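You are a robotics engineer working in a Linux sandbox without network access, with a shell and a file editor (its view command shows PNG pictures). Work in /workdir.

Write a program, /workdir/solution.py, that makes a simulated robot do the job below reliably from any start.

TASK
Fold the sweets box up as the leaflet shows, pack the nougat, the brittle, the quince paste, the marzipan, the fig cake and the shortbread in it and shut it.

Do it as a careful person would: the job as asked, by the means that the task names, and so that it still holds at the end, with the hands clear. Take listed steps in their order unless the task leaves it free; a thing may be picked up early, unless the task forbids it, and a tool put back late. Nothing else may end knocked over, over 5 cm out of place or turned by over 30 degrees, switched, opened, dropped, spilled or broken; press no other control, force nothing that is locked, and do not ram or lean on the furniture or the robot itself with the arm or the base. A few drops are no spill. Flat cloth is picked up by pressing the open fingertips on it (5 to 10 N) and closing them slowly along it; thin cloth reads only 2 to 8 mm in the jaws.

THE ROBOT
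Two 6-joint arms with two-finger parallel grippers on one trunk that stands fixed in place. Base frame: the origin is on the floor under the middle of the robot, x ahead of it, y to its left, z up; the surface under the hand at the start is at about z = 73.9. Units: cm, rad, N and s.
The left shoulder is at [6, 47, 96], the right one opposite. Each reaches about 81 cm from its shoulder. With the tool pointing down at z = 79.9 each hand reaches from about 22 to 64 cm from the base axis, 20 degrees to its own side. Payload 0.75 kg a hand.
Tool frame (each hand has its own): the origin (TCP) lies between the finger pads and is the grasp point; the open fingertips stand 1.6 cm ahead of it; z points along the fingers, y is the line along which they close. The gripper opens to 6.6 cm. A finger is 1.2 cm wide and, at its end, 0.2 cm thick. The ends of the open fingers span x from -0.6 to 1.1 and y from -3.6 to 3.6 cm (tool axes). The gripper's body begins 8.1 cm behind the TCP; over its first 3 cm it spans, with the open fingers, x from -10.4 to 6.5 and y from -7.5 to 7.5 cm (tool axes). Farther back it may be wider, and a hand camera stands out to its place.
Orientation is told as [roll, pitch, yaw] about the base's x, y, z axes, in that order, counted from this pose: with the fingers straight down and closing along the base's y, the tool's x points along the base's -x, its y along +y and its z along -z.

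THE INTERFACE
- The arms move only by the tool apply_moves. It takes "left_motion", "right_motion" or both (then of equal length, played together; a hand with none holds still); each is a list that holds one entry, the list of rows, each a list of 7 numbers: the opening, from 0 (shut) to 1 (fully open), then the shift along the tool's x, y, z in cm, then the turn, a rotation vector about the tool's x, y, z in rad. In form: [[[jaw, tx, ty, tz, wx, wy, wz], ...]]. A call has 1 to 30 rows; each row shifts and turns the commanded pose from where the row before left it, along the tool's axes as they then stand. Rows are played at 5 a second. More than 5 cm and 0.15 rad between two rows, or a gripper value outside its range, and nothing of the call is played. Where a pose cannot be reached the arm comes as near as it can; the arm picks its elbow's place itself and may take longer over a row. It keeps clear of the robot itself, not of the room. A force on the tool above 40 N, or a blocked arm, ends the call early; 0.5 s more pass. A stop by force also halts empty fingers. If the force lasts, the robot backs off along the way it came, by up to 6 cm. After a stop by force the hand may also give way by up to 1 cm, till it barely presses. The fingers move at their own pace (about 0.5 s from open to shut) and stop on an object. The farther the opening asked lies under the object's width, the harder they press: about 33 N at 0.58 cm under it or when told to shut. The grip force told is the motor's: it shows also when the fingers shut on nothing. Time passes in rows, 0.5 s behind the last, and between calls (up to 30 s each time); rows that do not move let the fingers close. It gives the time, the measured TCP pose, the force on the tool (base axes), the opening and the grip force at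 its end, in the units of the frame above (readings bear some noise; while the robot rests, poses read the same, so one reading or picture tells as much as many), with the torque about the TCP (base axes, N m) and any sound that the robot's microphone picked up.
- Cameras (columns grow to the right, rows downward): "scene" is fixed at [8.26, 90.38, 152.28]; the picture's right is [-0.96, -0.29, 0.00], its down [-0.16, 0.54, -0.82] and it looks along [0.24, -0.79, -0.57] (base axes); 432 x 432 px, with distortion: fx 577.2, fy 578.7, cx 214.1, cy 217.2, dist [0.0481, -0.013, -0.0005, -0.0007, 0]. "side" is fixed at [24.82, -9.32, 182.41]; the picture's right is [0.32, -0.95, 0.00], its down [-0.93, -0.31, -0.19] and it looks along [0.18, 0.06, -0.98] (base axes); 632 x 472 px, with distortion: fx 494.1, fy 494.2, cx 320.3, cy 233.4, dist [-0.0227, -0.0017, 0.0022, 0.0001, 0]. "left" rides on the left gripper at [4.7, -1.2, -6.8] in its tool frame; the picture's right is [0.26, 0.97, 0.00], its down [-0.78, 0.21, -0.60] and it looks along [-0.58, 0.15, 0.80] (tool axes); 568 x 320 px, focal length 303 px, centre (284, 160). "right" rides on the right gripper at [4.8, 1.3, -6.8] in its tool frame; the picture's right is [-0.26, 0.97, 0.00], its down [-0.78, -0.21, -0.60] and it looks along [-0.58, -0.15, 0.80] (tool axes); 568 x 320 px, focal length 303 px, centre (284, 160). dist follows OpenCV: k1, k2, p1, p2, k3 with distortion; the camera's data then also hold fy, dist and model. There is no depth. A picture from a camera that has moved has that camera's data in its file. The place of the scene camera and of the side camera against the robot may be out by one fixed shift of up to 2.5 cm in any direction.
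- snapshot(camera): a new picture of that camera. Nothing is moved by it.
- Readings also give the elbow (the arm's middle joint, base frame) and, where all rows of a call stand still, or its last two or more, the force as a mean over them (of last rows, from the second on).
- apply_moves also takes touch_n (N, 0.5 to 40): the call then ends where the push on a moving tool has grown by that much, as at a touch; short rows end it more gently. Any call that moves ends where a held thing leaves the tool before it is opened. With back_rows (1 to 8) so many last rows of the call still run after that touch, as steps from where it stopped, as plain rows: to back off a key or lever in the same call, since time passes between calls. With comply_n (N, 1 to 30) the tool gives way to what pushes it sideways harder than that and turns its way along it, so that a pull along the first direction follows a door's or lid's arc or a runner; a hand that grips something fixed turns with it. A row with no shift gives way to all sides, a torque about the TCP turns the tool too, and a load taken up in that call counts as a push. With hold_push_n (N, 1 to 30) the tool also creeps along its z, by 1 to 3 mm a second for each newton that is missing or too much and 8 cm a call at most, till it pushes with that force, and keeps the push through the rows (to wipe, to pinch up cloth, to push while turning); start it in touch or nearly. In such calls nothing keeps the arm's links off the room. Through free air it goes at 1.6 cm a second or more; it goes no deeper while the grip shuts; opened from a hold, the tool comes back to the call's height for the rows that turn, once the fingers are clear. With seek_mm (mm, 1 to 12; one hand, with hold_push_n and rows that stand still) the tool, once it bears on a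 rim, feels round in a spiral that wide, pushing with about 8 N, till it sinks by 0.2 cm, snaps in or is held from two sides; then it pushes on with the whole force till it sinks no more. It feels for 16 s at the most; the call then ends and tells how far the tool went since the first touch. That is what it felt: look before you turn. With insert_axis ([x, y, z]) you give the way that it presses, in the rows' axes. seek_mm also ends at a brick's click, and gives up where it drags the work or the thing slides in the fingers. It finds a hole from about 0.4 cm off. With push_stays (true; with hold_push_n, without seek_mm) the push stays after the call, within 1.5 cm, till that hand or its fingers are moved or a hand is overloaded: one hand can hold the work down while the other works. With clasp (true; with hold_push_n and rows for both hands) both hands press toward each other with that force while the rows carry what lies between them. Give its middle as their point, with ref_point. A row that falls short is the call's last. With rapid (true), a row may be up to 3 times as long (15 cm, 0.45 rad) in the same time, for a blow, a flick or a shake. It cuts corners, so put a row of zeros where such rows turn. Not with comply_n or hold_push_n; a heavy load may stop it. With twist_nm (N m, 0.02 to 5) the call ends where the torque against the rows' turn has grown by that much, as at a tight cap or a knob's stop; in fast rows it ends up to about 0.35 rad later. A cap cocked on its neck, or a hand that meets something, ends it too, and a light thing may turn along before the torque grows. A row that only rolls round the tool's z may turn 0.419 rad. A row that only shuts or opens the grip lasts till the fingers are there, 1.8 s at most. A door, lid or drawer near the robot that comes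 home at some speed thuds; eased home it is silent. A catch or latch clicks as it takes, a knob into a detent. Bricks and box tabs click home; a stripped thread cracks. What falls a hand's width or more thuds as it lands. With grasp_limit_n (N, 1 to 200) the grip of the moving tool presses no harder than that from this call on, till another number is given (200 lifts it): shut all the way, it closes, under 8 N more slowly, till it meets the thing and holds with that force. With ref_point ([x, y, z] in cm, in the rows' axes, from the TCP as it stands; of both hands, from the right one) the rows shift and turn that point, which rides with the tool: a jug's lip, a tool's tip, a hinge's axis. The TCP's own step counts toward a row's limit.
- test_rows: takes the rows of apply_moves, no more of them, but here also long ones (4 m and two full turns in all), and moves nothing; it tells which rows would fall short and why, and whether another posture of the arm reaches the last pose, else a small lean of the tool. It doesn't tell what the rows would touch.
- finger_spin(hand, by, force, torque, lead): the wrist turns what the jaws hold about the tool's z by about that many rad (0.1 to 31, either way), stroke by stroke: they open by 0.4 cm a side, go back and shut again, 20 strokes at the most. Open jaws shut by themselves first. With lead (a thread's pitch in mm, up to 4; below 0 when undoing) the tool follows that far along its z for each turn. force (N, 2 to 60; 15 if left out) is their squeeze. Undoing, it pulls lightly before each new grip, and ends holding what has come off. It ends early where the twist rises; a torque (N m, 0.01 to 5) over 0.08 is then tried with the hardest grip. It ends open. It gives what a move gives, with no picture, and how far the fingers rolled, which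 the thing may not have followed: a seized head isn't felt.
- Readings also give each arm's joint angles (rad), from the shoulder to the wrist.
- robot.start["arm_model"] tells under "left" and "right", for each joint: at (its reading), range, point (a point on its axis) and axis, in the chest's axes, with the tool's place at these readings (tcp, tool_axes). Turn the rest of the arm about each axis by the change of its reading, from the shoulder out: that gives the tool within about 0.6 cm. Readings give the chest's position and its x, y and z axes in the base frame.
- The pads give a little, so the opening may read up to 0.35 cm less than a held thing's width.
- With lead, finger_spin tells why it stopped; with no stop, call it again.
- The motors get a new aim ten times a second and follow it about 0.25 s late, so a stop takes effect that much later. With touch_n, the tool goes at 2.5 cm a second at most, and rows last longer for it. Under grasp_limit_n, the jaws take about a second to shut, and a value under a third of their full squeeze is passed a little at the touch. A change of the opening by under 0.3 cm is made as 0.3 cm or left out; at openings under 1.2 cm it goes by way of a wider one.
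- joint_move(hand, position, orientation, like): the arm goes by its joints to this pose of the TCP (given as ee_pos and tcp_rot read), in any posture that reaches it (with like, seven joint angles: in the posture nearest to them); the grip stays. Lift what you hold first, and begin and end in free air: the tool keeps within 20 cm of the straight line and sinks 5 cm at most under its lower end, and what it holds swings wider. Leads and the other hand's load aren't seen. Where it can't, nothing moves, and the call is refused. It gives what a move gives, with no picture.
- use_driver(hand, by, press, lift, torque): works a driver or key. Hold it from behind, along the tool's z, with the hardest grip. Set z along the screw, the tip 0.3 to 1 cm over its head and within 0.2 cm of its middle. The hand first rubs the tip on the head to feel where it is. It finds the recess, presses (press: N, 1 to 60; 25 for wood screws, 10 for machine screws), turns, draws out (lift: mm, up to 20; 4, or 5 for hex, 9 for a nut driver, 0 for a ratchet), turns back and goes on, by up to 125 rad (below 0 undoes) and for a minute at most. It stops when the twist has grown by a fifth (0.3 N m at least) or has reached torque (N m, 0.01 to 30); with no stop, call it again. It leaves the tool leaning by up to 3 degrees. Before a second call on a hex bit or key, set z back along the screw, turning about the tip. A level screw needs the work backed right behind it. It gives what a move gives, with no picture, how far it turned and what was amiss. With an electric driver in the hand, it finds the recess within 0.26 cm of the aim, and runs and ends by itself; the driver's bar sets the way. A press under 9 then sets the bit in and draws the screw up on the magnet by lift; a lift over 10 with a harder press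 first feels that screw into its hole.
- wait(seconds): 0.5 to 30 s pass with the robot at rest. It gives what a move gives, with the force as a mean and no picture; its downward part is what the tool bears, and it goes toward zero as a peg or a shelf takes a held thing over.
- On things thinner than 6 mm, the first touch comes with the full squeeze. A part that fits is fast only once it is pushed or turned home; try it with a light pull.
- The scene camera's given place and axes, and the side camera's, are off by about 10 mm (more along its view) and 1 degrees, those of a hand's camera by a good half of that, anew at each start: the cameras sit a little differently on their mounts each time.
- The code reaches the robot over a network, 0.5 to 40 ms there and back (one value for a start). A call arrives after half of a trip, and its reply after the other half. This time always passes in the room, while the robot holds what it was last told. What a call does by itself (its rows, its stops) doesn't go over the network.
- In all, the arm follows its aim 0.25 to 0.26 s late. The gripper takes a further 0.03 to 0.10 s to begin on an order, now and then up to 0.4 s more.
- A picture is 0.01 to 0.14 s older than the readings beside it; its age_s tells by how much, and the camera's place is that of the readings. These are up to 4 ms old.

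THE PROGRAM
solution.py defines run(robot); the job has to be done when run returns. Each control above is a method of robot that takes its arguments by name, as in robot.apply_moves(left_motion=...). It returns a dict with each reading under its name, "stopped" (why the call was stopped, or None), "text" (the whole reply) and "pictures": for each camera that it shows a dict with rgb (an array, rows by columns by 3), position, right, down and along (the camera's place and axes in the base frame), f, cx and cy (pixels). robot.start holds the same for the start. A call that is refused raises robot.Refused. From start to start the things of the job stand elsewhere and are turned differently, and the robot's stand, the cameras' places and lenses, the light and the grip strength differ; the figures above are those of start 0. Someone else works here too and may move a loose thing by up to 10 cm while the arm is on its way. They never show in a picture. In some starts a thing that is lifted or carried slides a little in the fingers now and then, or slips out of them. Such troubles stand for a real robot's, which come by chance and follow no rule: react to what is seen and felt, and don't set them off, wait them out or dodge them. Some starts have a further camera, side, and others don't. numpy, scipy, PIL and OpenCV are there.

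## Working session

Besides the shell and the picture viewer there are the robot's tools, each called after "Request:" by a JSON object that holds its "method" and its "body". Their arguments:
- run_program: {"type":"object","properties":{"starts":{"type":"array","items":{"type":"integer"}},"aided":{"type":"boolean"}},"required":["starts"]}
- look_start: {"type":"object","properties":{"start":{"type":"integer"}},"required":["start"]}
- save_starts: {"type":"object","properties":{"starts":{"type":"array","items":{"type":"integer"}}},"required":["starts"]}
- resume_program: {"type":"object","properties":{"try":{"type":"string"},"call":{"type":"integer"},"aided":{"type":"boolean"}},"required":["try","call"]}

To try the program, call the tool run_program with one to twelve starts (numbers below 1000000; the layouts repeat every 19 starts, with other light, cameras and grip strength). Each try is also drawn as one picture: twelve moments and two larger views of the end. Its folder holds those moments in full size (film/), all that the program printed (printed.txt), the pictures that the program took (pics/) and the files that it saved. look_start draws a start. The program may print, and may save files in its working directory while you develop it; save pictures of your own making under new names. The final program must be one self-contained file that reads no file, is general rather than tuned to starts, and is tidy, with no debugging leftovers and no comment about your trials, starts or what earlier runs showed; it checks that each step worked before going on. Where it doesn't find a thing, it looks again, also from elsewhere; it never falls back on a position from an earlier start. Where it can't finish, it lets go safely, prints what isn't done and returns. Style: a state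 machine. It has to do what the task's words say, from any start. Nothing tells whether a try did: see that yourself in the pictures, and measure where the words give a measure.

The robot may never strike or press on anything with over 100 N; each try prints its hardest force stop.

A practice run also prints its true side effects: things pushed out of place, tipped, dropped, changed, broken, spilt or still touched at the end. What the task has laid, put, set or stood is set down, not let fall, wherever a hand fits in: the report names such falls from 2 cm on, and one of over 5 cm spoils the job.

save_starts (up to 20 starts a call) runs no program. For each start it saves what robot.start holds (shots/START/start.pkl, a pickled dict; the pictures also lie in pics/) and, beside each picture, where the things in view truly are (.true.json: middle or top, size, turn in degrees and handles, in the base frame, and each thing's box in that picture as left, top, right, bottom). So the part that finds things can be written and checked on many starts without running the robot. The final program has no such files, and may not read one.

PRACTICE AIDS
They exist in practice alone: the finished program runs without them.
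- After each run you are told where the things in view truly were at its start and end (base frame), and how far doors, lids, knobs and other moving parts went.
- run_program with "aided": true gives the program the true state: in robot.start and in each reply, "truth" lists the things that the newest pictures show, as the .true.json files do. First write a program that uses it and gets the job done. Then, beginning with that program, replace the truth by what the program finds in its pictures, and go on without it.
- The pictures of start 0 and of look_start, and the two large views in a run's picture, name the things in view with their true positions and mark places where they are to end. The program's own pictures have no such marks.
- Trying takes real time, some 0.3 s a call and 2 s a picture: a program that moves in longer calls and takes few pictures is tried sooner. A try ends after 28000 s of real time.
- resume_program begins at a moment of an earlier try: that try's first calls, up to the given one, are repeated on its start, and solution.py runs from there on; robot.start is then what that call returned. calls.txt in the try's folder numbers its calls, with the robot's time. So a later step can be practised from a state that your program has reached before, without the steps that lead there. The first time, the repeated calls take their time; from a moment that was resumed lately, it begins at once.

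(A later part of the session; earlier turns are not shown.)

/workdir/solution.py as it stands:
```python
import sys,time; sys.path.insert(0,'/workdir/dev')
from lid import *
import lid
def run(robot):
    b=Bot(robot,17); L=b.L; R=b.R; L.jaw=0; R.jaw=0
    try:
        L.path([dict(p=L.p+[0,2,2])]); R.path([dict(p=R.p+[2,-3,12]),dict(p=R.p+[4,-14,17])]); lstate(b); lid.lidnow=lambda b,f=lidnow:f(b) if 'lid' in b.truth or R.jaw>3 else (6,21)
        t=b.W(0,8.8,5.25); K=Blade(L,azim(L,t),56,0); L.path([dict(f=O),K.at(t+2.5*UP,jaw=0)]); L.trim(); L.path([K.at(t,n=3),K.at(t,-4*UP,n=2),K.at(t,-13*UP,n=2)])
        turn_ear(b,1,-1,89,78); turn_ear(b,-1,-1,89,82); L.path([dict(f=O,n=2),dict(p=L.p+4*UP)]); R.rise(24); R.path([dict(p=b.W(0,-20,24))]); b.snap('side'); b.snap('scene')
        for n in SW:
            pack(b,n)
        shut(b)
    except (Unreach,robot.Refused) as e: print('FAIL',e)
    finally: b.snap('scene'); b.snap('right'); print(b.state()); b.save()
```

```bash
cd /workdir; cat dev/blankfit.py dev/fingerfit.py dev/camlib.py dev/fake.py dev/show.py dev/sheet.py dev/probe.py; cat /tmp/s.py; ls runs | tail -50
```

```text
import pickle,cv2,numpy as np,sys
sys.path.insert(0,'/workdir/dev')
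from core0 import Rof,rv,lg,A,unit,Rz,Arm,IDX
from scipy.optimize import least_squares
from scipy.ndimage import map_coordinates
from sheet import sheet
np.set_printoptions(precision=2,suppress=True,linewidth=200)
mounts=pickle.load(open('/workdir/dev/mounts.pkl','rb'))
# half outline (u>0), card on the left when walking along; each row: start, end
SEG=A([[0,20.3,4.0,20.3],[4.2,20.65,7.2,20.65],[7.6,20.3,9.85,20.3],[9.85,20.3,9.85,15.9],
 [10.5,15.75,13.9,15.75],[13.9,15.75,14.9,13.9],[14.9,13.9,14.9,10.1],[15.05,9.8,15.05,-9.8],[14.9,-10.1,14.9,-13.5],[14.9,-13.5,13.9,-15.4],[13.9,-15.4,10.5,-15.4],
 [10.2,-15.8,11.6,-16.6],[11.6,-16.6,13.0,-18.4],[13.0,-18.4,13.8,-20.3],[13.8,-20.5,13.8,-32.3],[13.8,-32.3,9.9,-33.7],[9.2,-34.6,8.1,-38.5],[8.1,-38.5,0,-38.5],
 [7.5,9.3,4.0,9.3],[4.0,9.75,7.5,9.75],[10.2,15.0,10.2,10.2],[10.5,10.2,10.5,15.0],[10.1,-10.2,10.1,-15.0],[10.5,-15.0,10.5,-10.2]])
SEG[18]=[4.0,9.3,7.5,9.3]; SEG[19]=[7.5,9.75,4.0,9.75]
def samples(SEG,step=0.5):
    out=[]
    for k,s in enumerate(SEG):
        L=np.hypot(*(s[2:]-s[:2])); n=max(2,int(L/step))
        for t in (np.arange(n)+.5)/n:
            for sg in(1,-1): out.append((k,t,sg))
    return A(out)
SM=samples(SEG); K=SM[:,0].astype(int)
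def pts(SEG):
    s=SEG[K]; p=s[:,:2]+SM[:,1:2]*(s[:,2:]-s[:,:2]); d=s[:,2:]-s[:,:2]; n=np.c_[-d[:,1],d[:,0]]/np.linalg.norm(d,axis=1)[:,None]
    m=np.c_[SM[:,2],np.ones(len(SM))]
    return np.c_[p*m,0*K],np.c_[n*m,0*K]
def proj(pos,R,P,f=303.4):
    q=(P-pos)@R.T; return q[:,:2]/np.maximum(q[:,2:],.5)*f+[283.5,159.5]
def fmask(mt,o):
    M=np.zeros((320,568),np.uint8)
    for sg in(-1,1):
        V=A([[-.5,0,1.6],[.5,0,1.6],[.5,.17,1.6],[-3,.6,-5.5],[1.9,3.4,-5.5],[2.4,0.5,-5.5],[-3,3.4,-5.5],[2,2,-3],[2.8,3.4,-4.5]]); V[:,1]=sg*(V[:,1]+o/2)
        cv2.fillConvexPoly(M,cv2.convexHull(proj(*mt,V).astype(np.int32)),1)
    return cv2.dilate(M,np.ones((7,7)))
def search(im,M,pos,R,P,N,rng):
    uv=proj(pos,R,P); T=np.cross(N,[0,0,1]); t=proj(pos,R,P+T*.1)-uv; n=np.c_[t[:,1],-t[:,0]]; n/=np.linalg.norm(n,axis=1)[:,None]+1e-9
    n*=np.sign(((proj(pos,R,P+N*.1)-uv)*n).sum(1))[:,None]
    ts=np.arange(-rng,rng+.1,.5); X=uv[:,None]+ts[None,:,None]*n[:,None]
    pr=map_coordinates(im,[X[...,1],X[...,0]],order=1,mode='nearest'); bad=map_coordinates(M,[X[...,1],X[...,0]],order=0,cval=1)
    g=-np.gradient(pr,axis=1)*(bad==0); i=np.argmax(g[:,1:-1]*(1-0.3*np.abs(ts[1:-1])/rng),1)+1; r=np.arange(len(P))
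    off=0.5*(g[r,i-1]-g[r,i+1])/(g[r,i-1]-2*g[r,i]+g[r,i+1]-1e-6)
    ok=(g[r,i]>3)&(bad[:,len(ts)//2]==0)&(((P-pos)@R[2])>3)
    return ok,uv+(ts[i]+.5*np.clip(off,-1,1))[:,None]*n,n
V=[]
for run in ('005_start17','005_start14','005_start1'):
    D=pickle.load(open(f'/workdir/runs/{run}/log.pkl','rb')); T={k:t for s in D['snaps'] for k,t in s['truth'].items()}
    c=A(T['sweets box']['centre']); d=A(T['sweets box inner wall']['centre'])-T['sweets box lid flap']['centre']; yaw=np.arctan2(-d[0],d[1]); c[2]=74.2; B=Rz(yaw)
    for s in D['snaps']:
        if s['tag']!='cal': continue
        h=s['cam']; mt=mounts[run+h]; Rt=Rof(s['read'][h+'_tcp_rot']); pt=A(s['read'][h+'_ee_pos'])
        im=cv2.GaussianBlur(s['pic']['rgb'].astype(np.float32)[:,:,1],(0,0),0.8)
        V.append(dict(run=run,h=h,s=s,mt=mt,im=im,M=fmask(mt,6.6),pos=B.T@(pt+Rt@mt[0]-c),R=mt[1]@Rt.T@B,B=B,c=c,model=D['model'][h],tip=B.T@(pt-c)))
def cam(v,x): Q=rv(x[3:]); return v['tip']+Q@(v['pos']-v['tip'])+x[:3],v['R']@Q.T
def fit(v,x,ranges,P,N):
    for rng in ranges:
        ok,obs,n=search(v['im'],v['M'],*cam(v,x),P,N,rng)
        if rng>6: ok&=K<18
        f=lambda x:np.r_[((proj(*cam(v,x),P[ok])-obs[ok])*n[ok]).sum(1),x/A([.7,.7,.7,.06,.06,.06])*max(1,rng/4)]
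        sol=least_squares(f,x,loss='cauchy',f_scale=max(.5,rng/6),max_nfev=8); x=sol.x
    v.update(x=x,ok=ok,obs=obs,n=n,r=sol.fun[:-6]); return (np.abs(sol.fun[:-6])<1.5).sum()
P,N=pts(SEG); rs=np.random.default_rng(0)
for v in V:
    best=[(fit(v,np.r_[0,0,0,rs.normal(size=3)*.05*(i>0)],(36,24,16,10,6,4),P,N),v['x']) for i in range(3)]
    fit(v,max(best,key=lambda b:b[0])[1],(4,3),P,N)
S0=SEG.copy(); Nn=S0[:,2:]-S0[:,:2]; Nn=np.c_[-Nn[:,1],Nn[:,0]]/np.linalg.norm(Nn,axis=1)[:,None]
for it in range(8):
    rows=[];rhs=[]
    for v in V:
        ok=v['ok']; 
        if ok.sum()<30 or np.median(np.abs(v['r']))>1: continue
        a=((proj(*cam(v,v['x']),(P+N*.01)[ok])-proj(*cam(v,v['x']),P[ok]))*v['n'][ok]).sum(1)/.01; w=1/np.sqrt(1+v['r']**2)
        J=np.zeros((ok.sum(),2*len(SEG))); r=np.arange(ok.sum()); J[r,2*K[ok]]=a*(1-SM[ok,1])*w; J[r,2*K[ok]+1]=a*SM[ok,1]*w; rows.append(J); rhs.append(-v['r']*w)
    J=np.vstack(rows); d=np.linalg.solve(J.T@J+30*np.eye(J.shape[1]),J.T@np.concatenate(rhs)).reshape(-1,2)
    SEG[:,:2]+=d[:,:1]*Nn; SEG[:,2:]+=d[:,1:]*Nn; P,N=pts(SEG)
    for v in V: fit(v,v['x'],(5,3),P,N)
print(SEG); print(np.round([np.median(np.abs(v['r'])) for v in V],2))
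out=[]
for v in V:
    pos,R=cam(v,v['x']); Rt=(v['mt'][1].T@R@v['B'].T).T; pt=v['B']@pos+v['c']-Rt@v['mt'][0]
    Jn=np.array([(((proj(*cam(v,v['x']+1e-4*e),P[v['ok']])-proj(pos,R,P[v['ok']]))*v['n'][v['ok']]).sum(1))/1e-4 for e in np.eye(6)]).T
    out.append(dict(run=v['run'],h=v['h'],read=v['s']['read'],p=pt,R=Rt,n=v['ok'].sum(),med=np.median(np.abs(v['r'])),model=v['model'],H=Jn.T@Jn,B=v['B']))
pickle.dump(out,open('/workdir/dev/trueposes.pkl','wb'))
ims=[]
for v in V[::12]:
    im=v['s']['pic']['rgb'][:,:,::-1].copy()
    for p in proj(*cam(v,v['x']),P)[v['ok']]: cv2.circle(im,tuple(p.round().astype(int)),1,(0,0,255),-1)
    ims.append(im)
sheet(ims,'/workdir/view/a.png',3)
import pickle,cv2,numpy as np,sys
sys.path.insert(0,'/workdir/dev')
from core0 import Rof,rv,lg,A,unit
from scipy.optimize import least_squares
from scipy.ndimage import map_coordinates
from sheet import sheet
np.set_printoptions(precision=3,suppress=True,linewidth=200)
sets=[]
for run in ('005_start17','005_start14','005_start1'):
    L=pickle.load(open(f'/workdir/runs/{run}/log.pkl','rb'))['snaps']
    for h in('right','left'):
        S=[s for s in L if s['tag']=='jaw' and s['cam']==h][:4]
        s=S[0]; R=Rof(s['read'][h+'_tcp_rot']); p=s['pic']
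        sets.append(dict(name=run+h,pos=R.T@(p['position']-s['read'][h+'_ee_pos']),R=A([p['right'],p['down'],p['along']])@R,f=p['f'],
          ims=[(cv2.GaussianBlur(s['pic']['rgb'].astype(np.float32)[:,:,:2].mean(2),(0,0),0.8),s['read'][h+'_opening'],s['pic']['rgb']) for s in S]))
def verts(g,open_,sg):
    w,t,x1,y1,x2,y2,x3,y3,y0,y4=g
    V=A([[-w,0,1.6],[w,0,1.6],[w,t,1.6],[-w,t,1.6],[x1,y1,-1],[x3,y3,-1],[x2,y2,-1],[x1,y4,-1]])
    V[:,1]=sg*(V[:,1]+open_/2+y0); return V
def proj(S,c,P):
    q=(P-S['pos']-c[:3])@(S['R']@rv(c[3:])).T
    return q[...,:2]/q[...,2:]*S['f']+[284-0.5,160-0.5]
g0=A([0.6,0.2,-1.0,0.1,1.3,0.9,1.3,0.1,0,0.9]); g=g0.copy(); C=np.zeros((len(sets),6))
def collect(rng):
    obs=[]
    for k,S in enumerate(sets):
        for im,o,_ in S['ims']:
            for sg in(-1,1):
                uv=proj(S,C[k],verts(g,o,sg)); H=cv2.convexHull(uv.astype(np.float32),returnPoints=False).ravel(); ctr=uv.mean(0)
                for a,b in zip(H,np.roll(H,-1)):
                    if a>3 and b>3: continue
                    d=uv[b]-uv[a]; Ln=np.linalg.norm(d); n=A([d[1],-d[0]])/Ln
                    if n@(uv[a]-ctr)<0: n=-n
                    for t in np.arange(2.5,Ln-2,4)/Ln:
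                        x=uv[a]+t*d; ts=np.arange(-rng,rng+.1,.5); pts=x+ts[:,None]*n
                        if pts.min()<1 or pts[:,0].max()>566 or pts[:,1].max()>318: continue
                        pr=map_coordinates(im,pts[:,::-1].T,order=1); gr=np.gradient(pr); i=np.argmax(gr[1:-1])+1
                        if gr[i]<4: continue
                        off=0.5*(gr[i-1]-gr[i+1])/(gr[i-1]-2*gr[i]+gr[i+1]-1e-6)
                        obs.append((k,o,sg,a,b,*(x+(ts[i]+0.5*np.clip(off,-1,1))*n)))
    return A(obs)
for it,rng in enumerate((30,25,20,12,8,5,3,3)):
    O=collect(rng); groups={}
    for i,o in enumerate(O): groups.setdefault(tuple(o[:3]),[]).append(i)
    def res(x):
        g=x[:10]; C=x[10:].reshape(-1,6); r=np.zeros(len(O))
        for (k,o,sg),I in groups.items():
            uv=proj(sets[int(k)],C[int(k)],verts(g,o,sg)); a=uv[O[I,3].astype(int)]; b=uv[O[I,4].astype(int)]; d=b-a; e=O[I,5:]-a
            r[I]=(d[:,0]*e[:,1]-d[:,1]*e[:,0])/np.linalg.norm(d,axis=1)
        return np.r_[r,(g-g0)/(0.02 if it<2 else 0.3),(C/A([.4,.4,.4,.004,.004,.004])).ravel()]
    sol=least_squares(res,np.r_[g,C.ravel()],loss='soft_l1',f_scale=rng/6,max_nfev=15); g=sol.x[:10]; C=sol.x[10:].reshape(-1,6)
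    print(rng,len(O),np.median(np.abs(sol.fun[:len(O)])),g)
for S,c in zip(sets,C): print(S['name'],S['pos'],c[:3],np.degrees(c[3:]))
pickle.dump({S['name']:(S['pos']+c[:3],S['R']@rv(c[3:])) for S,c in zip(sets,C)},open('/workdir/dev/mounts.pkl','wb'))
ims=[]
for k,S in enumerate(sets):
    im,o,rgb=S['ims'][k%2]; v=cv2.resize(rgb[:,:,::-1],None,fx=2,fy=2)
    for sg in(-1,1):
        uv=(proj(S,C[k],verts(g,o,sg))+.5)*2-.5
        for a,b in((0,1),(1,2),(2,3),(3,0),(0,4),(1,5),(2,6),(3,7)): cv2.line(v,tuple((uv[a]*16).astype(int)),tuple((uv[b]*16).astype(int)),(0,255,0),1,cv2.LINE_AA,4)
    ims.append(v[120:520,240:960])
sheet(ims,'/workdir/view/a.png',2)
import numpy as np, cv2, json, pickle
def loadpic(png):
    d=json.load(open(png[:-4]+'.json'))
    d={k:(np.array(v,float) if isinstance(v,list) else v) for k,v in d.items()}
    d['rgb']=cv2.imread(png)[:,:,::-1].copy()
    return d
def project(pic,P):
    P=np.asarray(P,float)
    R=np.array([pic['right'],pic['down'],pic['along']])
    q=(P-pic['position'])@R.T
    x=q[...,0]/q[...,2]; y=q[...,1]/q[...,2]
    if 'dist' in pic:
        k1,k2,p1,p2,k3=pic['dist']; r2=x*x+y*y
        s=1+k1*r2+k2*r2*r2+k3*r2**3
        x,y=x*s+2*p1*x*y+p2*(r2+2*x*x), y*s+p1*(r2+2*y*y)+2*p2*x*y
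    return np.stack([pic['f']*x+pic['cx'],pic.get('fy',pic['f'])*y+pic['cy']],-1)
def topview(pic,x0,x1,y0,y1,z,ppc):
    """image: up = +x, left = +y"""
    X,Y=np.meshgrid(np.arange(x1,x0,-1/ppc),np.arange(y1,y0,-1/ppc),indexing='ij')
    uv=project(pic,np.stack([X,Y,np.full_like(X,z)],-1)).astype(np.float32)
    return cv2.remap(pic['rgb'],uv[...,0],uv[...,1],cv2.INTER_CUBIC)
"""Kinematic stand-in for the robot: catches python errors and unreachable poses before a real run.
usage: python3 dev/fake.py RUN  (starts from the last snapshot of that run)"""
import sys,pickle,os; sys.path.insert(0,'/workdir/dev')
from m import *
class Fake:
    class Refused(Exception): pass
    def __init__(s,run,k=-1):
        L=pickle.load(open(f'/workdir/runs/{run}/log.pkl','rb')); s.r=dict(L['snaps'][k]['read']); s.T={}
        for x in L['snaps'][:k]+[L['snaps'][k]]: s.T.update(x['truth'])
        s.pic=L['snaps'][k]['pic']; s.arm={h:Arm(L['model'][h]) for h in('left','right')}; s.q={h:A(s.r[h+'_joint angles'])[IDX] for h in s.arm}; s.start=s.out(); s.worst={}
    def out(s):
        for h,a in s.arm.items():
            p,R,_=a.fk(s.q[h]); s.r[h+'_ee_pos']=list(p); s.r[h+'_tcp_rot']=list(Rot.from_matrix(R@R0).as_euler('xyz')); s.r[h+'_joint angles']=list(np.insert(s.q[h],2,0))
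        return dict(s.r,stopped=None,text='',pictures={c:s.pic for c in('left','right','scene','side')},truth=list(s.T.values()))
    def apply_moves(s,left_motion=None,right_motion=None,**k):
        for h,mo in(('left',left_motion),('right',right_motion)):
            if not mo: continue
            assert 1<=len(mo[0])<=30; p,R,_=s.arm[h].fk(s.q[h])
            for r in mo[0]: p=p+R@r[1:4]; R=R@rv(r[4:]); s.q[h],e=s.arm[h].ik(p,R,s.q[h]); s.r[h+'_opening']=round(max(.19,r[0]*6.6),2)
        s.r['time_s']+=.5+.2*len((left_motion or right_motion)[0]); return s.out()
    def joint_move(s,hand,position,orientation,like):
        s.q[hand]=A(like)[IDX]; s.r['time_s']+=3; return s.out()
    def wait(s,seconds): s.r['time_s']+=seconds; return s.out()
    def snapshot(s,camera): return s.out()
if __name__=='__main__':
    import runpy; os.makedirs('/tmp/fake',exist_ok=True); os.chdir('/tmp/fake'); open('dbg.txt','w')
    Hand.trim=lambda s,*a,**k:None
    f=Fake(sys.argv[1],int(sys.argv[2]) if sys.argv[2:] else -1); t=f.r['time_s']; runpy.run_path('/workdir/solution.py')['run'](f); print('sim s',f.r['time_s']-t)
import pickle,cv2,numpy as np,sys,glob,os
sys.path.insert(0,'/workdir/dev')
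from sheet import sheet
# usage: show.py run|- cols scale idx[:x0,y0,x1,y1] ...
run=sys.argv[1]
run=max(glob.glob('/workdir/runs/*'),key=os.path.getmtime) if run=='-' else '/workdir/runs/'+run
L=pickle.load(open(run+'/log.pkl','rb'))['snaps']; ims=[];labs=[]
for a in sys.argv[4:]:
    k,*c=a.split(':'); s=L[int(k)]; im=s['pic']['rgb'][:,:,::-1]
    if c: x0,y0,x1,y1=map(int,c[0].split(',')); im=im[y0:y1,x0:x1]
    ims.append((255*(im/255.)**0.75).astype(np.uint8)); labs.append(f"{k} {s['cam']} {s['tag']}")
sheet(ims,'/workdir/view/a.png',int(sys.argv[2]),float(sys.argv[3]),labs)
import cv2, numpy as np, glob, os, sys
def sheet(files, out, cols, scale=1.0, labels=None):
    ims=[]
    for i,f in enumerate(files):
        im=cv2.imread(f) if isinstance(f,str) else f
        if im is None: continue
        im=cv2.resize(im,None,fx=scale,fy=scale,interpolation=cv2.INTER_AREA if scale<1 else cv2.INTER_CUBIC)
        lab=labels[i] if labels else (f if isinstance(f,str) else str(i))
        cv2.putText(im,str(lab)[-40:],(3,14),0,0.45,(0,255,255),1)
        ims.append(im)
    H=max(i.shape[0] for i in ims); W=max(i.shape[1] for i in ims)
    rows=(len(ims)+cols-1)//cols
    S=np.zeros((rows*H,cols*W,3),np.uint8)
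    for k,im in enumerate(ims):
        S[k//cols*H:k//cols*H+im.shape[0],k%cols*W:k%cols*W+im.shape[1]]=im
    cv2.imwrite(out,S)
if __name__=='__main__':
    sheet(sys.argv[4:],sys.argv[1],int(sys.argv[2]),float(sys.argv[3]))
"""offline reach test of an op over box poses"""
import sys,pickle,io,contextlib; sys.path.insert(0,'/workdir/dev')
import m; m.dbg=lambda *a:None
from job import *
import job; job.dbg=m.dbg
class PH(Hand):
    def q(s): return getattr(s,'qd',None) if hasattr(s,'qd') else Hand.q(s)
    def row(s,qc,big): s.rec(s.qd); return []
    def rec(s,q,jump=False):
        b=s.bot; p,R=s.at(q); lim=deg(np.minimum(q-s.arm.rng[:,0],s.arm.rng[:,1]-q)); k=int(lim.argmin())
        def low(n,v,tag=''):
            if v<b.worst.get(n,(1e9,))[0]: b.worst[n]=(round(float(v),1),b.stage+s.h[0]+tag)
        low('lim',lim[k],str(k))
        if not jump and hasattr(s,'ql'): low('spin',-deg(abs(q[3]-s.ql[3])))
        s.ql=q; P=A([p+R@[x,y,z] for x,y in ((-10.4,-2.5),(-10.4,2.5),(6.5,-2.5),(6.5,2.5),(-2,7.5),(2,7.5),(-2,-7.5),(2,-7.5)) for z in (-9.7,-12.7)]+[p-21.6*R[:,2]+[-4,0,-4]])
        low('plat',np.maximum(P[:,0]-18,P[:,2]-83).min()); low('table',P[:,2].min()-TZ); low('leaf',(59+.35*(P[:,2]-TZ)-P[:,0]).min()); low('rad',norm((p-21.6*R[:,2]-s.arm.pt[1])[:2]))
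    def path(s,way,step=3,turn=0.14,tag='',**k): s.plan(way,step,turn); return dict(stopped=None,text='')
    def trim(s,*a,**k): pass
    def jump(s,p,R,**_):
        q,e=s.posture(p,R)
        if e>.1: raise Unreach(f'jump {s.h}')
        s.qd=q; s.p,s.R,s.f,s.m=A(p,float),R,np.zeros(3),np.zeros(3); s.rec(q,True)
S=pickle.load(open('/workdir/shots/17/start.pkl','rb'))
class PB(Bot):
    def __init__(s,c,yaw):
        s.r=s; s.last=S; s.model=S['arm_model']; s.worst={}; s.stage=''; s.L=PH(s,'left',[0]*6); s.R=PH(s,'right',[0]*6); s.c=A([*c,TZ]); s.B=Rz(rad(yaw)); s.val=50; s.seen={}
    def wait(s,seconds): return s.last
    def snap(s,*a): pass
    def state(s): return ''
    def ang(s,*a): return s.val
    def both(s,wl,wr,**k): s.L.plan(wl); s.R.plan(wr); return dict(stopped=None,text='')
def _one(a):
    b=PB(a[:2],a[2])
    try:
        with contextlib.redirect_stdout(io.StringIO()): _op(b)
    except Unreach as e: return a,'FAIL '+b.stage+' '+str(e)[:5]
    return a,' '.join(f'{k}={v[0]:g}({v[1]})' for k,v in b.worst.items() if k in _keys)
def grid(op,xs,ys,yaws,keys=('lim','spin','plat')):
    global _op,_keys; _op=op; _keys=keys
    from multiprocessing import Pool
    with Pool() as P:
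        for a,r in P.map(_one,[(x,y,w) for x in xs for y in ys for w in yaws]): print(a,r)
import sys; sys.path.insert(0,'/workdir/dev')
import lid
lid.lidnow=lambda b:(6,21) if b.R.jaw<3 else (90,70)
_s=lid.Bot.snap
def snap(s,*a):
    c=getattr(s,'c',None); B=getattr(s,'B',None); _s(s,*a)
    if c is not None: s.c,s.B=c,B
lid.Bot.snap=snap
import runpy; runpy.run_path('/workdir/dev/fake.py',run_name='__main__')
042_start17
043_start17
044_start17
045_start17
046_start17
047_start17
048_start17
049_start17
050_start17
051_start17
052_start14
052_start17
053_start17
054_start17
055_start17
056_start17
057_start17
058_start17
059_start17
060_start17
061_start17
062_start17
063_start17
064_start17
065_start17
066_start17
067_start17
068_start17
069_start17
070_start17
071_start17
072_start17
073_start17
074_start17
075_start17
076_start17
077_start17
078_start17
079_start17
080_start17
081_start17
082_start17
083_start17
084_start17
085_start17
086_start17
087_start17
088_start17
089_start17
090_start17
```

```bash
cd /workdir; ls runs/066_start17 runs/090_start17 | head -30; for r in 059 066 067 068 069 070; do echo "== $r"; cat runs/${r}_start17/solution.py 2>/dev/null | sed -n 3,30p | cut -c1-420; cat runs/${r}_start17/printed.txt | cut -c1-330 | head -24; done
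```

```text
runs/066_start17:
calls.txt
dbg.txt
film
film.png
log.pkl
pics
printed.txt
solution.py

runs/090_start17:
calls.txt
dbg.txt
film
film.png
log.pkl
pics
printed.txt
solution.py
== 059
def run(robot):
    b=Bot(robot,17); b.snap('scene'); b.snap('right')
    try:
        unpin(b); move(b,1,(35.5,-25.5),10); K=lpin(b,-5,18,8); b.snap('right')
        turn_ear(b,1,1,86); unpin(b); move(b,1,(41.5,-22),0); K=lpin(b,-7,17.5,12); b.snap('right')
        r=spanner(b,-1,lift_ear(b,-1,K.tip()))
        if r<12: raise Unreach('side')
        erect2(b,wall(b,-1)); overfold(b,-1,b.ang('right side'),b.ang('right back ear'))
        unpin(b); lpin(b,7,17.5,8); b.snap('right'); turn_ear(b,-1,1,88); unpin(b)
    except (Unreach,robot.Refused) as e: print('FAIL',e)
    finally: b.snap('scene'); b.snap('right'); print(b.state()); b.save()
carry [35.3, -24.4, 74.1] -170.0 0 rfe=1 lbe=78 ls=88 lfe=-1
turn (0.19, 0.6) (0.34, 150.2, 82.4) [35.3, -24.5, 74.1] -170.0 0 lbe=78 ls=81 lfe=82
carry [41.6, -22.0, 74.2] -180.0 1 lbe=78 ls=87 bw=-1 lfe=82
right back ear T -0.26 0.07 0.06 tip 1.44 3.16 a 41.5 rest 16.6
scoop 103.3 50.8 [41.6, -22.0, 74.1] 180.0 0 lbe=78 ls=81 lfe=81 rbe=51
spanner -1 (4.24, -0.0, '[41.6, -22.0, 74.1] 180.0 0 lbe=78 ls=81 lfe=81 rbe=51') (4.26, 59.1, '[41.5, -22.1, 74.1] 180.0 0 lbe=78 ls=81 lfe=81 rs=59 rbe=70') 21.5 22.4 [41.5, -22.1, 74.1] 180.0 0 lbe=78 ls=81 lfe=81 rs=22 rbe=51
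erect (2.18, 38.2) 29.6 [43.6, -21.0, 74.1] -175.0 0 lbe=78 ls=81 lfe=81 rs=30 rbe=51
overfold (0.19, 50.3, 29.6) (0.21, -13.0, 86.9) (0.27, 0.2, 134.8, 13, None) (0.19, -0.0, 87.3) (0.35, 149.8, 80.7) [43.6, -21.0, 74.1] -175.0 0 fw=-1 rfe=-20 lbe=78 ls=81 lfe=81 rs=80 rbe=82
turn (0.0, -17.9) (0.0, -17.9, 80.0) [43.7, -20.9, 74.1] -175.0 0 rfe=-18 lbe=78 ls=81 lfe=81 rs=80 rbe=81
[43.7, -20.8, 74.1] -175.0 0 rfe=-18 lbe=78 ls=81 lfe=81 rs=80 rbe=81
== 066
def run(robot):
    b=Bot(robot,17); b.snap('scene'); b.snap('right')
    try:
        place(b,(41.5,-24.5),7); side(b,-1); move(b,-1,(35.5,-25.5),15,88); side(b,1)
    except (Unreach,robot.Refused) as e: print('FAIL',e)
    finally: b.snap('scene'); b.snap('right'); print(b.state()); b.save()
place [41.6, -24.5, 74.1] -173.0 0 
right back ear T -0.15 0.05 0.14 tip 0.99 3.17 a 34.6 rest 12.2
scoop 103.7 51.0 [41.6, -24.4, 74.1] -173.0 0 rs=1 rbe=51
spanner 85 (4.24, -0.1, '[41.5, -24.4, 74.1] -173.0 0 rbe=35') (4.26, 57.3, '[41.5, -24.4, 74.1] -173.0 0 rs=57 rbe=56') 20.0 21.5 [41.5, -24.4, 74.1] -173.0 0 rs=22 rbe=51
overfold ('grip', 0.21, 19, 48.2, 23.4) ('over', 0.21, 13, -0.7, 131.2) ('regrip', 0.19, -5, -1.2, 79.0) ('over', 0.22, 15, 0.0, 137.2) ('press', 0.22, 6, -0.1, 136.3) ('held', 0.22, 3, -0.5, 136.1) ('back', 0.19, -3, -1.3, 89.2) ('regrip', 0.19, 3, -0.9, 88.8) ('turn', 0.22, -3, 153.3, 87.5) [41.6, -24.3, 74.1] -172.0 0 rs=80 r
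turn (0.19, 0.4) (0.21, 154.4, 79.3) [41.2, -24.5, 74.1] -174.0 0 rs=79 rfe=83 rbe=83 lfe=1
carry [35.5, -25.5, 74.3] -165.0 1 rs=87 rfe=83 rbe=83 lfe=1
left back ear T 0.01 0.17 0.33 tip 3.87 2.66 a 0.3 rest 0.3
left back ear T -0.09 0.05 0.05 tip 0.8 2.91 a 31.4 rest 10.5
scoop 107.7 53.1 [35.6, -25.3, 74.1] -165.0 0 rs=80? rfe=83? rbe=83? lfe=1 lbe=53
spanner 90 (4.24, 0.2, '[35.5, -25.3, 74.1] -165.0 0 rs=80? rfe=83? rbe=83? lfe=1 lbe=54') (4.24, 30.5, '[35.5, -25.3, 74.1] -165.0 0 rs=80? rfe=83? rbe=83? ls=30 lfe=1 lbe=79') -5.4 2.5 [36.0, -25.3, 74.1] -163.0 0 rs=80? rfe=83? rbe=83? ls=2 lfe=1 lbe=53
overfold ('grip', 0.19, 5, 51.9, 2.4) ('over', 0.21, 9, 0.3, 130.6) ('regrip', 0.19, 0, -0.6, 78.9) ('over', 0.5, 19, -1.5, 124.9) ('press', 0.61, 6, -0.4, 122.5) ('held', 0.59, 6, -0.6, 122.8) ('back', 0.19, 0, 0.2, 90.4) ('regrip', 0.35, 7, -4.5, 80.6) ('turn', 0.19, 2, 151.4, 90.2) [37.0, -23.5, 74.1] -171.0 0 rs=80? rfe=83 r
FAIL jump right [48.4  -8.08 83.41] 9.05 [ 38.63  58.13  30.56  10.15 104.48 -61.43]
[37.0, -23.5, 74.1] -171.0 0 rs=80? rfe=83 rbe=83? ls=69 lbe=76
== 067
def run(robot):
    b=Bot(robot,17); b.snap('scene'); b.snap('right')
    try:
        b.L.go(p=b.L.p+[0,10,6]); rpin(b,-2,-2.5); b.snap('left'); fork(b); b.R.rise(12)
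    except (Unreach,robot.Refused) as e: print('FAIL',e)
    finally: b.snap('scene'); b.snap('right'); print(b.state()); b.save()
up,low [5.5 9. ] [10.3  4.2] [6. 2.] 6.59 0.1 fw=82 wt=2 iw=76 rs=78 ls=78? rfe=88 lfe=88 []
up,low [7.  7.2] [10.2  4.1] [1. 2.] 4.21 0.0 fw=83 wt=1 iw=76 rs=78 ls=78? rfe=88 lfe=88 []
up,low [6.8 5.8] [10.4  4.5] [5. 8.] 3.66 1.4 fw=85 wt=3 iw=92 rs=78 ls=78? rfe=89 lfe=93 []
up,low [6.7 5.7] [10.5  4.7] [ 1. 12.] 3.71 2.8 fw=87 wt=3 iw=94 rs=79 ls=78? rfe=91 lfe=95 []
up,low [6.6 5.4] [10.5  4.8] [ 0. 15.] 3.73 2.7 fw=88 wt=3 iw=96 rs=80 ls=78? rfe=93 lfe=97 []
up,low [6.6 5.2] [10.5  4.9] [ 1. 15.] 3.74 3.0 fw=90 wt=3 iw=99 rs=81 ls=78? rfe=94 lfe=98 []
up,low [7.2 3.5] [11.1  3.4] [2. 6.] 3.71 1.9 fw=90 wt=10 iw=123 rs=84 ls=78? rfe=90 lfe=90 []
up,low [7.4 2.9] [10.4  2.8] [-4. 16.] 2.78 4.7 fw=90 wt=21 iw=122 rs=85 ls=78? rfe=90 lfe=90? []
up,low [7.8 1.6] [10.8  1.5] [-11.  11.] 2.78 4.3 fw=90 wt=35 iw=124 rs=87 ls=78? rfe=90 lfe=90? []
up,low [8.2 0.2] [11.1  0.2] [-4. 15.] 2.7 1.8 fw=90 wt=44 iw=124 rs=87 ls=78? rfe=90 lfe=90? []
up,low [8.1 0.3] [10.4  0.3] [5. 1.] 2.1 1.6 fw=90 wt=43 iw=123 rs=87 ls=78? rfe=90 lfe=90? []
up,low [9.2 0.2] [10.2  0.3] [-7. -6.] 0.83 24.9 fw=91 wt=58 iw=122 rs=88 ls=78? rfe=90 lfe=90? []
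released [34.3, -13.7, 74.0] 180.0 0 iw=76 rfe=83 wt=27 fw=52 rs=80 lfe=90? rbe=81 lbe=77 ls=78?
[34.2, -13.8, 74.1] 180.0 0 iw=76 rfe=83 wt=27 fw=52 rs=80 lfe=82 rbe=81 lbe=77 ls=78?
== 068
def run(robot):
    b=Bot(robot,17); b.snap('scene'); b.snap('right'); h=b.L; R=b.R; V=b.B[:,1]; U=b.B[:,0]
    try:
        p=h.p.copy()
        fstate(b,h.path([dict(jaw=1.4,n=2),dict(p=p+3*UP,n=3),dict(jaw=0,n=4)]))
        fstate(b,h.path([dict(p=p+2*UP,f=-8*UP,n=3)])); fstate(b,h.path([dict(p=p+1.2*UP,f=-14*UP,n=3)]))
        fstate(b,h.path([dict(p=p+1.2*UP,f=O,n=3)]))
        R.path([dict(p=R.p+8*UP,n=3)]); Q=lean(V*.94-U*.34,42,U); Q=Q if Q[:,0]@V>0 else Q@Rz(np.pi); t=b.W(6,9.6,5.7)
        R.jump(t+3*UP-2*V,Q); R.path([dict(p=t+1.5*UP)]); R.trim(); fstate(b)
        for P in (10,20,28): fstate(b,R.path([dict(p=t,f=-P*UP,n=3)]))
        fstate(b,R.path([dict(f=O,n=2),dict(p=t+5*UP-8*V)])); release(b,h,4,10); fstate(b)
    except (Unreach,robot.Refused) as e: print('FAIL',e)
    finally: b.snap('scene'); b.snap('right'); print(b.state()); b.save()
l [-3.3  9.7  2.6] [  6. -18.  -6.] r [-2.  -2.5  0.5] [-0.  1. 17.] 0.8 fw=91 wt=57 iw=122 rs=88 rfe=90 lfe=90? []
l [-3.4  9.7  2.5] [-2. -2.  4.] r [-2.  -2.5  0.5] [-0.  3. 15.] 0.8 fw=91 wt=58 iw=121 rs=88 rfe=90 lfe=90? []
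l [-3.4  9.7  2.5] [-2. -1. 21.] r [-2.  -2.5  0.5] [ 0.  3. 15.] 0.8 fw=90 wt=59 iw=120 rs=88 rfe=90 lfe=90? []
l [-3.3  9.7  2.5] [-7.  8.  8.] r [-2.  -2.5  0.5] [-1.  1. 16.] 0.8 fw=90 wt=59 iw=120 rs=88 rfe=90 lfe=90? []
l [-3.4  9.6  2.5] [-4.  5.  8.] r [5.8 9.7 7.1] [ 4.  3. -4.] 0.8 fw=90 wt=59 iw=120 rs=88 ls=88 rfe=90 lfe=90 
l [-3.4  9.7  2.5] [-3.  5.  7.] r [5.6 8.  3.6] [ 1. -0.  2.] 0.8 fw=90 wt=59 iw=120 rs=88 ls=88 rfe=90 lfe=90 []
l [-3.4  9.7  2.5] [-3.  6.  6.] r [5.4 5.8 1.2] [-1. -1.  1.] 0.8 fw=90 wt=59 iw=120 rs=88 ls=88 rfe=90 lfe=90 []
l [-3.4  9.7  2.5] [-4.  4.  6.] r [5.3 5.1 0.5] [ 3.  6. 12.] 0.8 fw=90 wt=59 iw=120 rs=88 ls=88 rfe=90 lfe=90 []
l [-3.3  9.6  2.5] [-3.  4.  7.] r [ 5.8  1.9 10.8] [ 5.  2. -3.] 0.8 fw=90 wt=59 iw=120 rs=88 ls=88 rfe=90 lfe=90 []
l [-3.1  9.7 10.2] [ 0. -1. -4.] r [ 5.7  1.4 10.8] [ 4.  4. -3.] 4.0 fw=52 wt=33 iw=76 rs=80 ls=81 rfe=83 lfe=82 
[34.5, -13.2, 74.1] 179.0 0 fw=52 iw=76 rfe=83 wt=33 rbe=81? rs=80 lfe=82 lbe=77 ls=81
== 069
def run(robot):
    b=Bot(robot,17); b.snap('scene'); b.snap('right'); h=b.L; R=b.R; V=b.B[:,1]; U=b.B[:,0]; h.jaw=0
    try:
        K,t=thumb(b)
        fstate(b,h.path([dict(jaw=1.3,n=3)])); fstate(b,h.path([dict(jaw=0,n=3)]))
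        fstate(b,R.path([K.at(t,n=3),K.at(t+4*UP-5*V)])); release(b,h,4,10); fstate(b)
    except (Unreach,robot.Refused) as e: print('FAIL',e)
    finally: b.snap('scene'); b.snap('right'); print(b.state()); b.save()
l [-3.3  9.6  2.5] [-4.  3.  6.] r [ 6.1 11.   5.6] [ 0. -3.  3.] 0.82 fw=90 wt=60 iw=120 rs=88 ls=88 rfe=90 lfe=90 []
l [-3.3  9.6  2.5] [-4.  6.  7.] r [ 6.1 10.7  5.1] [ 3.  2. 13.] 0.82 fw=90 wt=60 iw=120 rs=88 ls=88 rfe=90 lfe=90? []
l [-3.3  9.6  2.5] [-6.  6.  4.] r [ 6.1 10.7  5.1] [ 6.  4. 26.] 0.85 fw=90 wt=61 iw=118 rs=88 ls=88 rfe=90 lfe=90? []
l [-3.2  9.7  2.4] [-6.  5.  2.] r [ 6.2 10.7  5. ] [ 8. 10. 35.] 0.9 fw=90 wt=67 iw=113 rs=88 ls=88 rfe=90 lfe=90? []
l [-3.1  9.8  2.2] [-3.  1.  4.] r [ 6.2 10.6  4.9] [ 8. 10. 34.] 1.38 fw=91 wt=78 iw=102 rs=89 ls=89 rfe=90 lfe=90? []
l [-3.2  9.6  2.2] [-7.  8. -1.] r [ 6.  10.7  4.9] [ 7.  6. 34.] 0.93 fw=90 wt=78 iw=102 rs=89 ls=89 rfe=90 lfe=90? []
l [-3.1  9.7  2.2] [-0. -2.  5.] r [5.7 6.8 9.7] [ 4.  3. -3.] 0.85 fw=90 wt=78 iw=102 rs=89 ls=89 rfe=90 lfe=90? []
l [-2.9 10.2  8.5] [ 1. -1. -3.] r [5.6 6.7 9.8] [ 4.  3. -4.] 3.95 fw=90 wt=72 iw=107 rs=88 ls=88 rfe=90 lfe=90? 
[34.4, -13.6, 74.1] 179.0 0 wt=72 iw=107 fw=90 rfe=90 ls=88 rs=88 lbe=77 lfe=90? rbe=81?
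== 070
def run(robot):
    b=Bot(robot,17); b.snap('scene'); b.snap('right'); h=b.L; R=b.R; V=b.B[:,1]; U=b.B[:,0]
    try:
        R.path([dict(p=R.p+[0,-12,5])])
        K=Blade(h,-V,56,0); t=b.W(-1,8.7,5.25)
        h.path([dict(p=h.p+[0,4,4],jaw=0)]); h.path([K.at(t+2*UP)]); h.trim(); fstate(b,h.path([K.at(t,n=3),K.at(t,-4*UP,n=2)]))
        for P in (12,20,27):
            r=h.path([K.at(t,-P*UP,n=3)]); fstate(b,r)
        print(r['text'])
        fstate(b,h.path([K.at(t,n=3),K.at(t+4*UP+3*V)]))
    except (Unreach,robot.Refused) as e: print('FAIL',e)
    finally: b.snap('scene'); b.snap('right'); print(b.state()); b.save()
l [-0.9  8.7  5.5] [-3.  3.  9.] r [ 5.6 -5.3 15.4] [ 3.  1. -2.] 0.0 fw=90 wt=72 iw=107 rs=88 ls=88 rfe=90 lfe=90 []
l [-0.9  8.8  5.4] [ 0. -2. 17.] r [ 5.6 -5.3 15.4] [ 2.  1. -3.] 0.0 fw=90 wt=76 iw=102 rs=89 ls=89 rfe=90 lfe=90 []
l [-1.1  8.7  5.4] [ 0. -3. 28.] r [ 5.7 -5.3 15.4] [ 2.  1. -3.] 0.0 fw=89 wt=82 iw=97 rs=89 ls=89 rfe=90 lfe=90 ['heard: click, click']
l [-1.1  8.8  5.3] [ 1. -4. 38.] r [ 5.7 -5.3 15.4] [ 2.  1. -2.] 0.0 fw=90 wt=92 iw=89 rs=89 ls=89 rfe=90 lfe=90 []
time_s: 517.8
left_ee_pos: [33.61, -3.07, 79.8]
left_tcp_rot: [-0.869, -0.114, -0.068]
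left_force: [0.7, -3.7, 38.2]
left_torque: [-0.54, 0.55, 0.27]
left_opening: 0.0
left_finger_force: 19.6
left_joint angles: [0.906, 0.709, 0.0, 1.698, 1.632, 0.476, -0.661]
left_elbow: [20.79, 28.1, 114.9]
right_ee_pos: [40.47, -20.51, 90.37]
right_tcp_rot: [1.037, -0.028, 0.016]
right_force: [1.7, 0.6, -2.3]
right_torque: [-0.04, -0.05, -0.11]
right_opening: 0.0
right_finger_force: 19.5
right_joint angles: [0.264, 0.328, 0.0, 2.066, 1.356, 1.018, -0.723]
right_elbow: [20.8, -43.0, 122.48]
left joints allow a turn about the tool's z of: [2.269, -3.665]
chest position: [-0.03, -0.01, 96.0]
chest axes: [[1.0, 0.0, 0.0004], [0.0, 1.0, 0.0001], [-0.0004, -0.0001, 1.0]]
```

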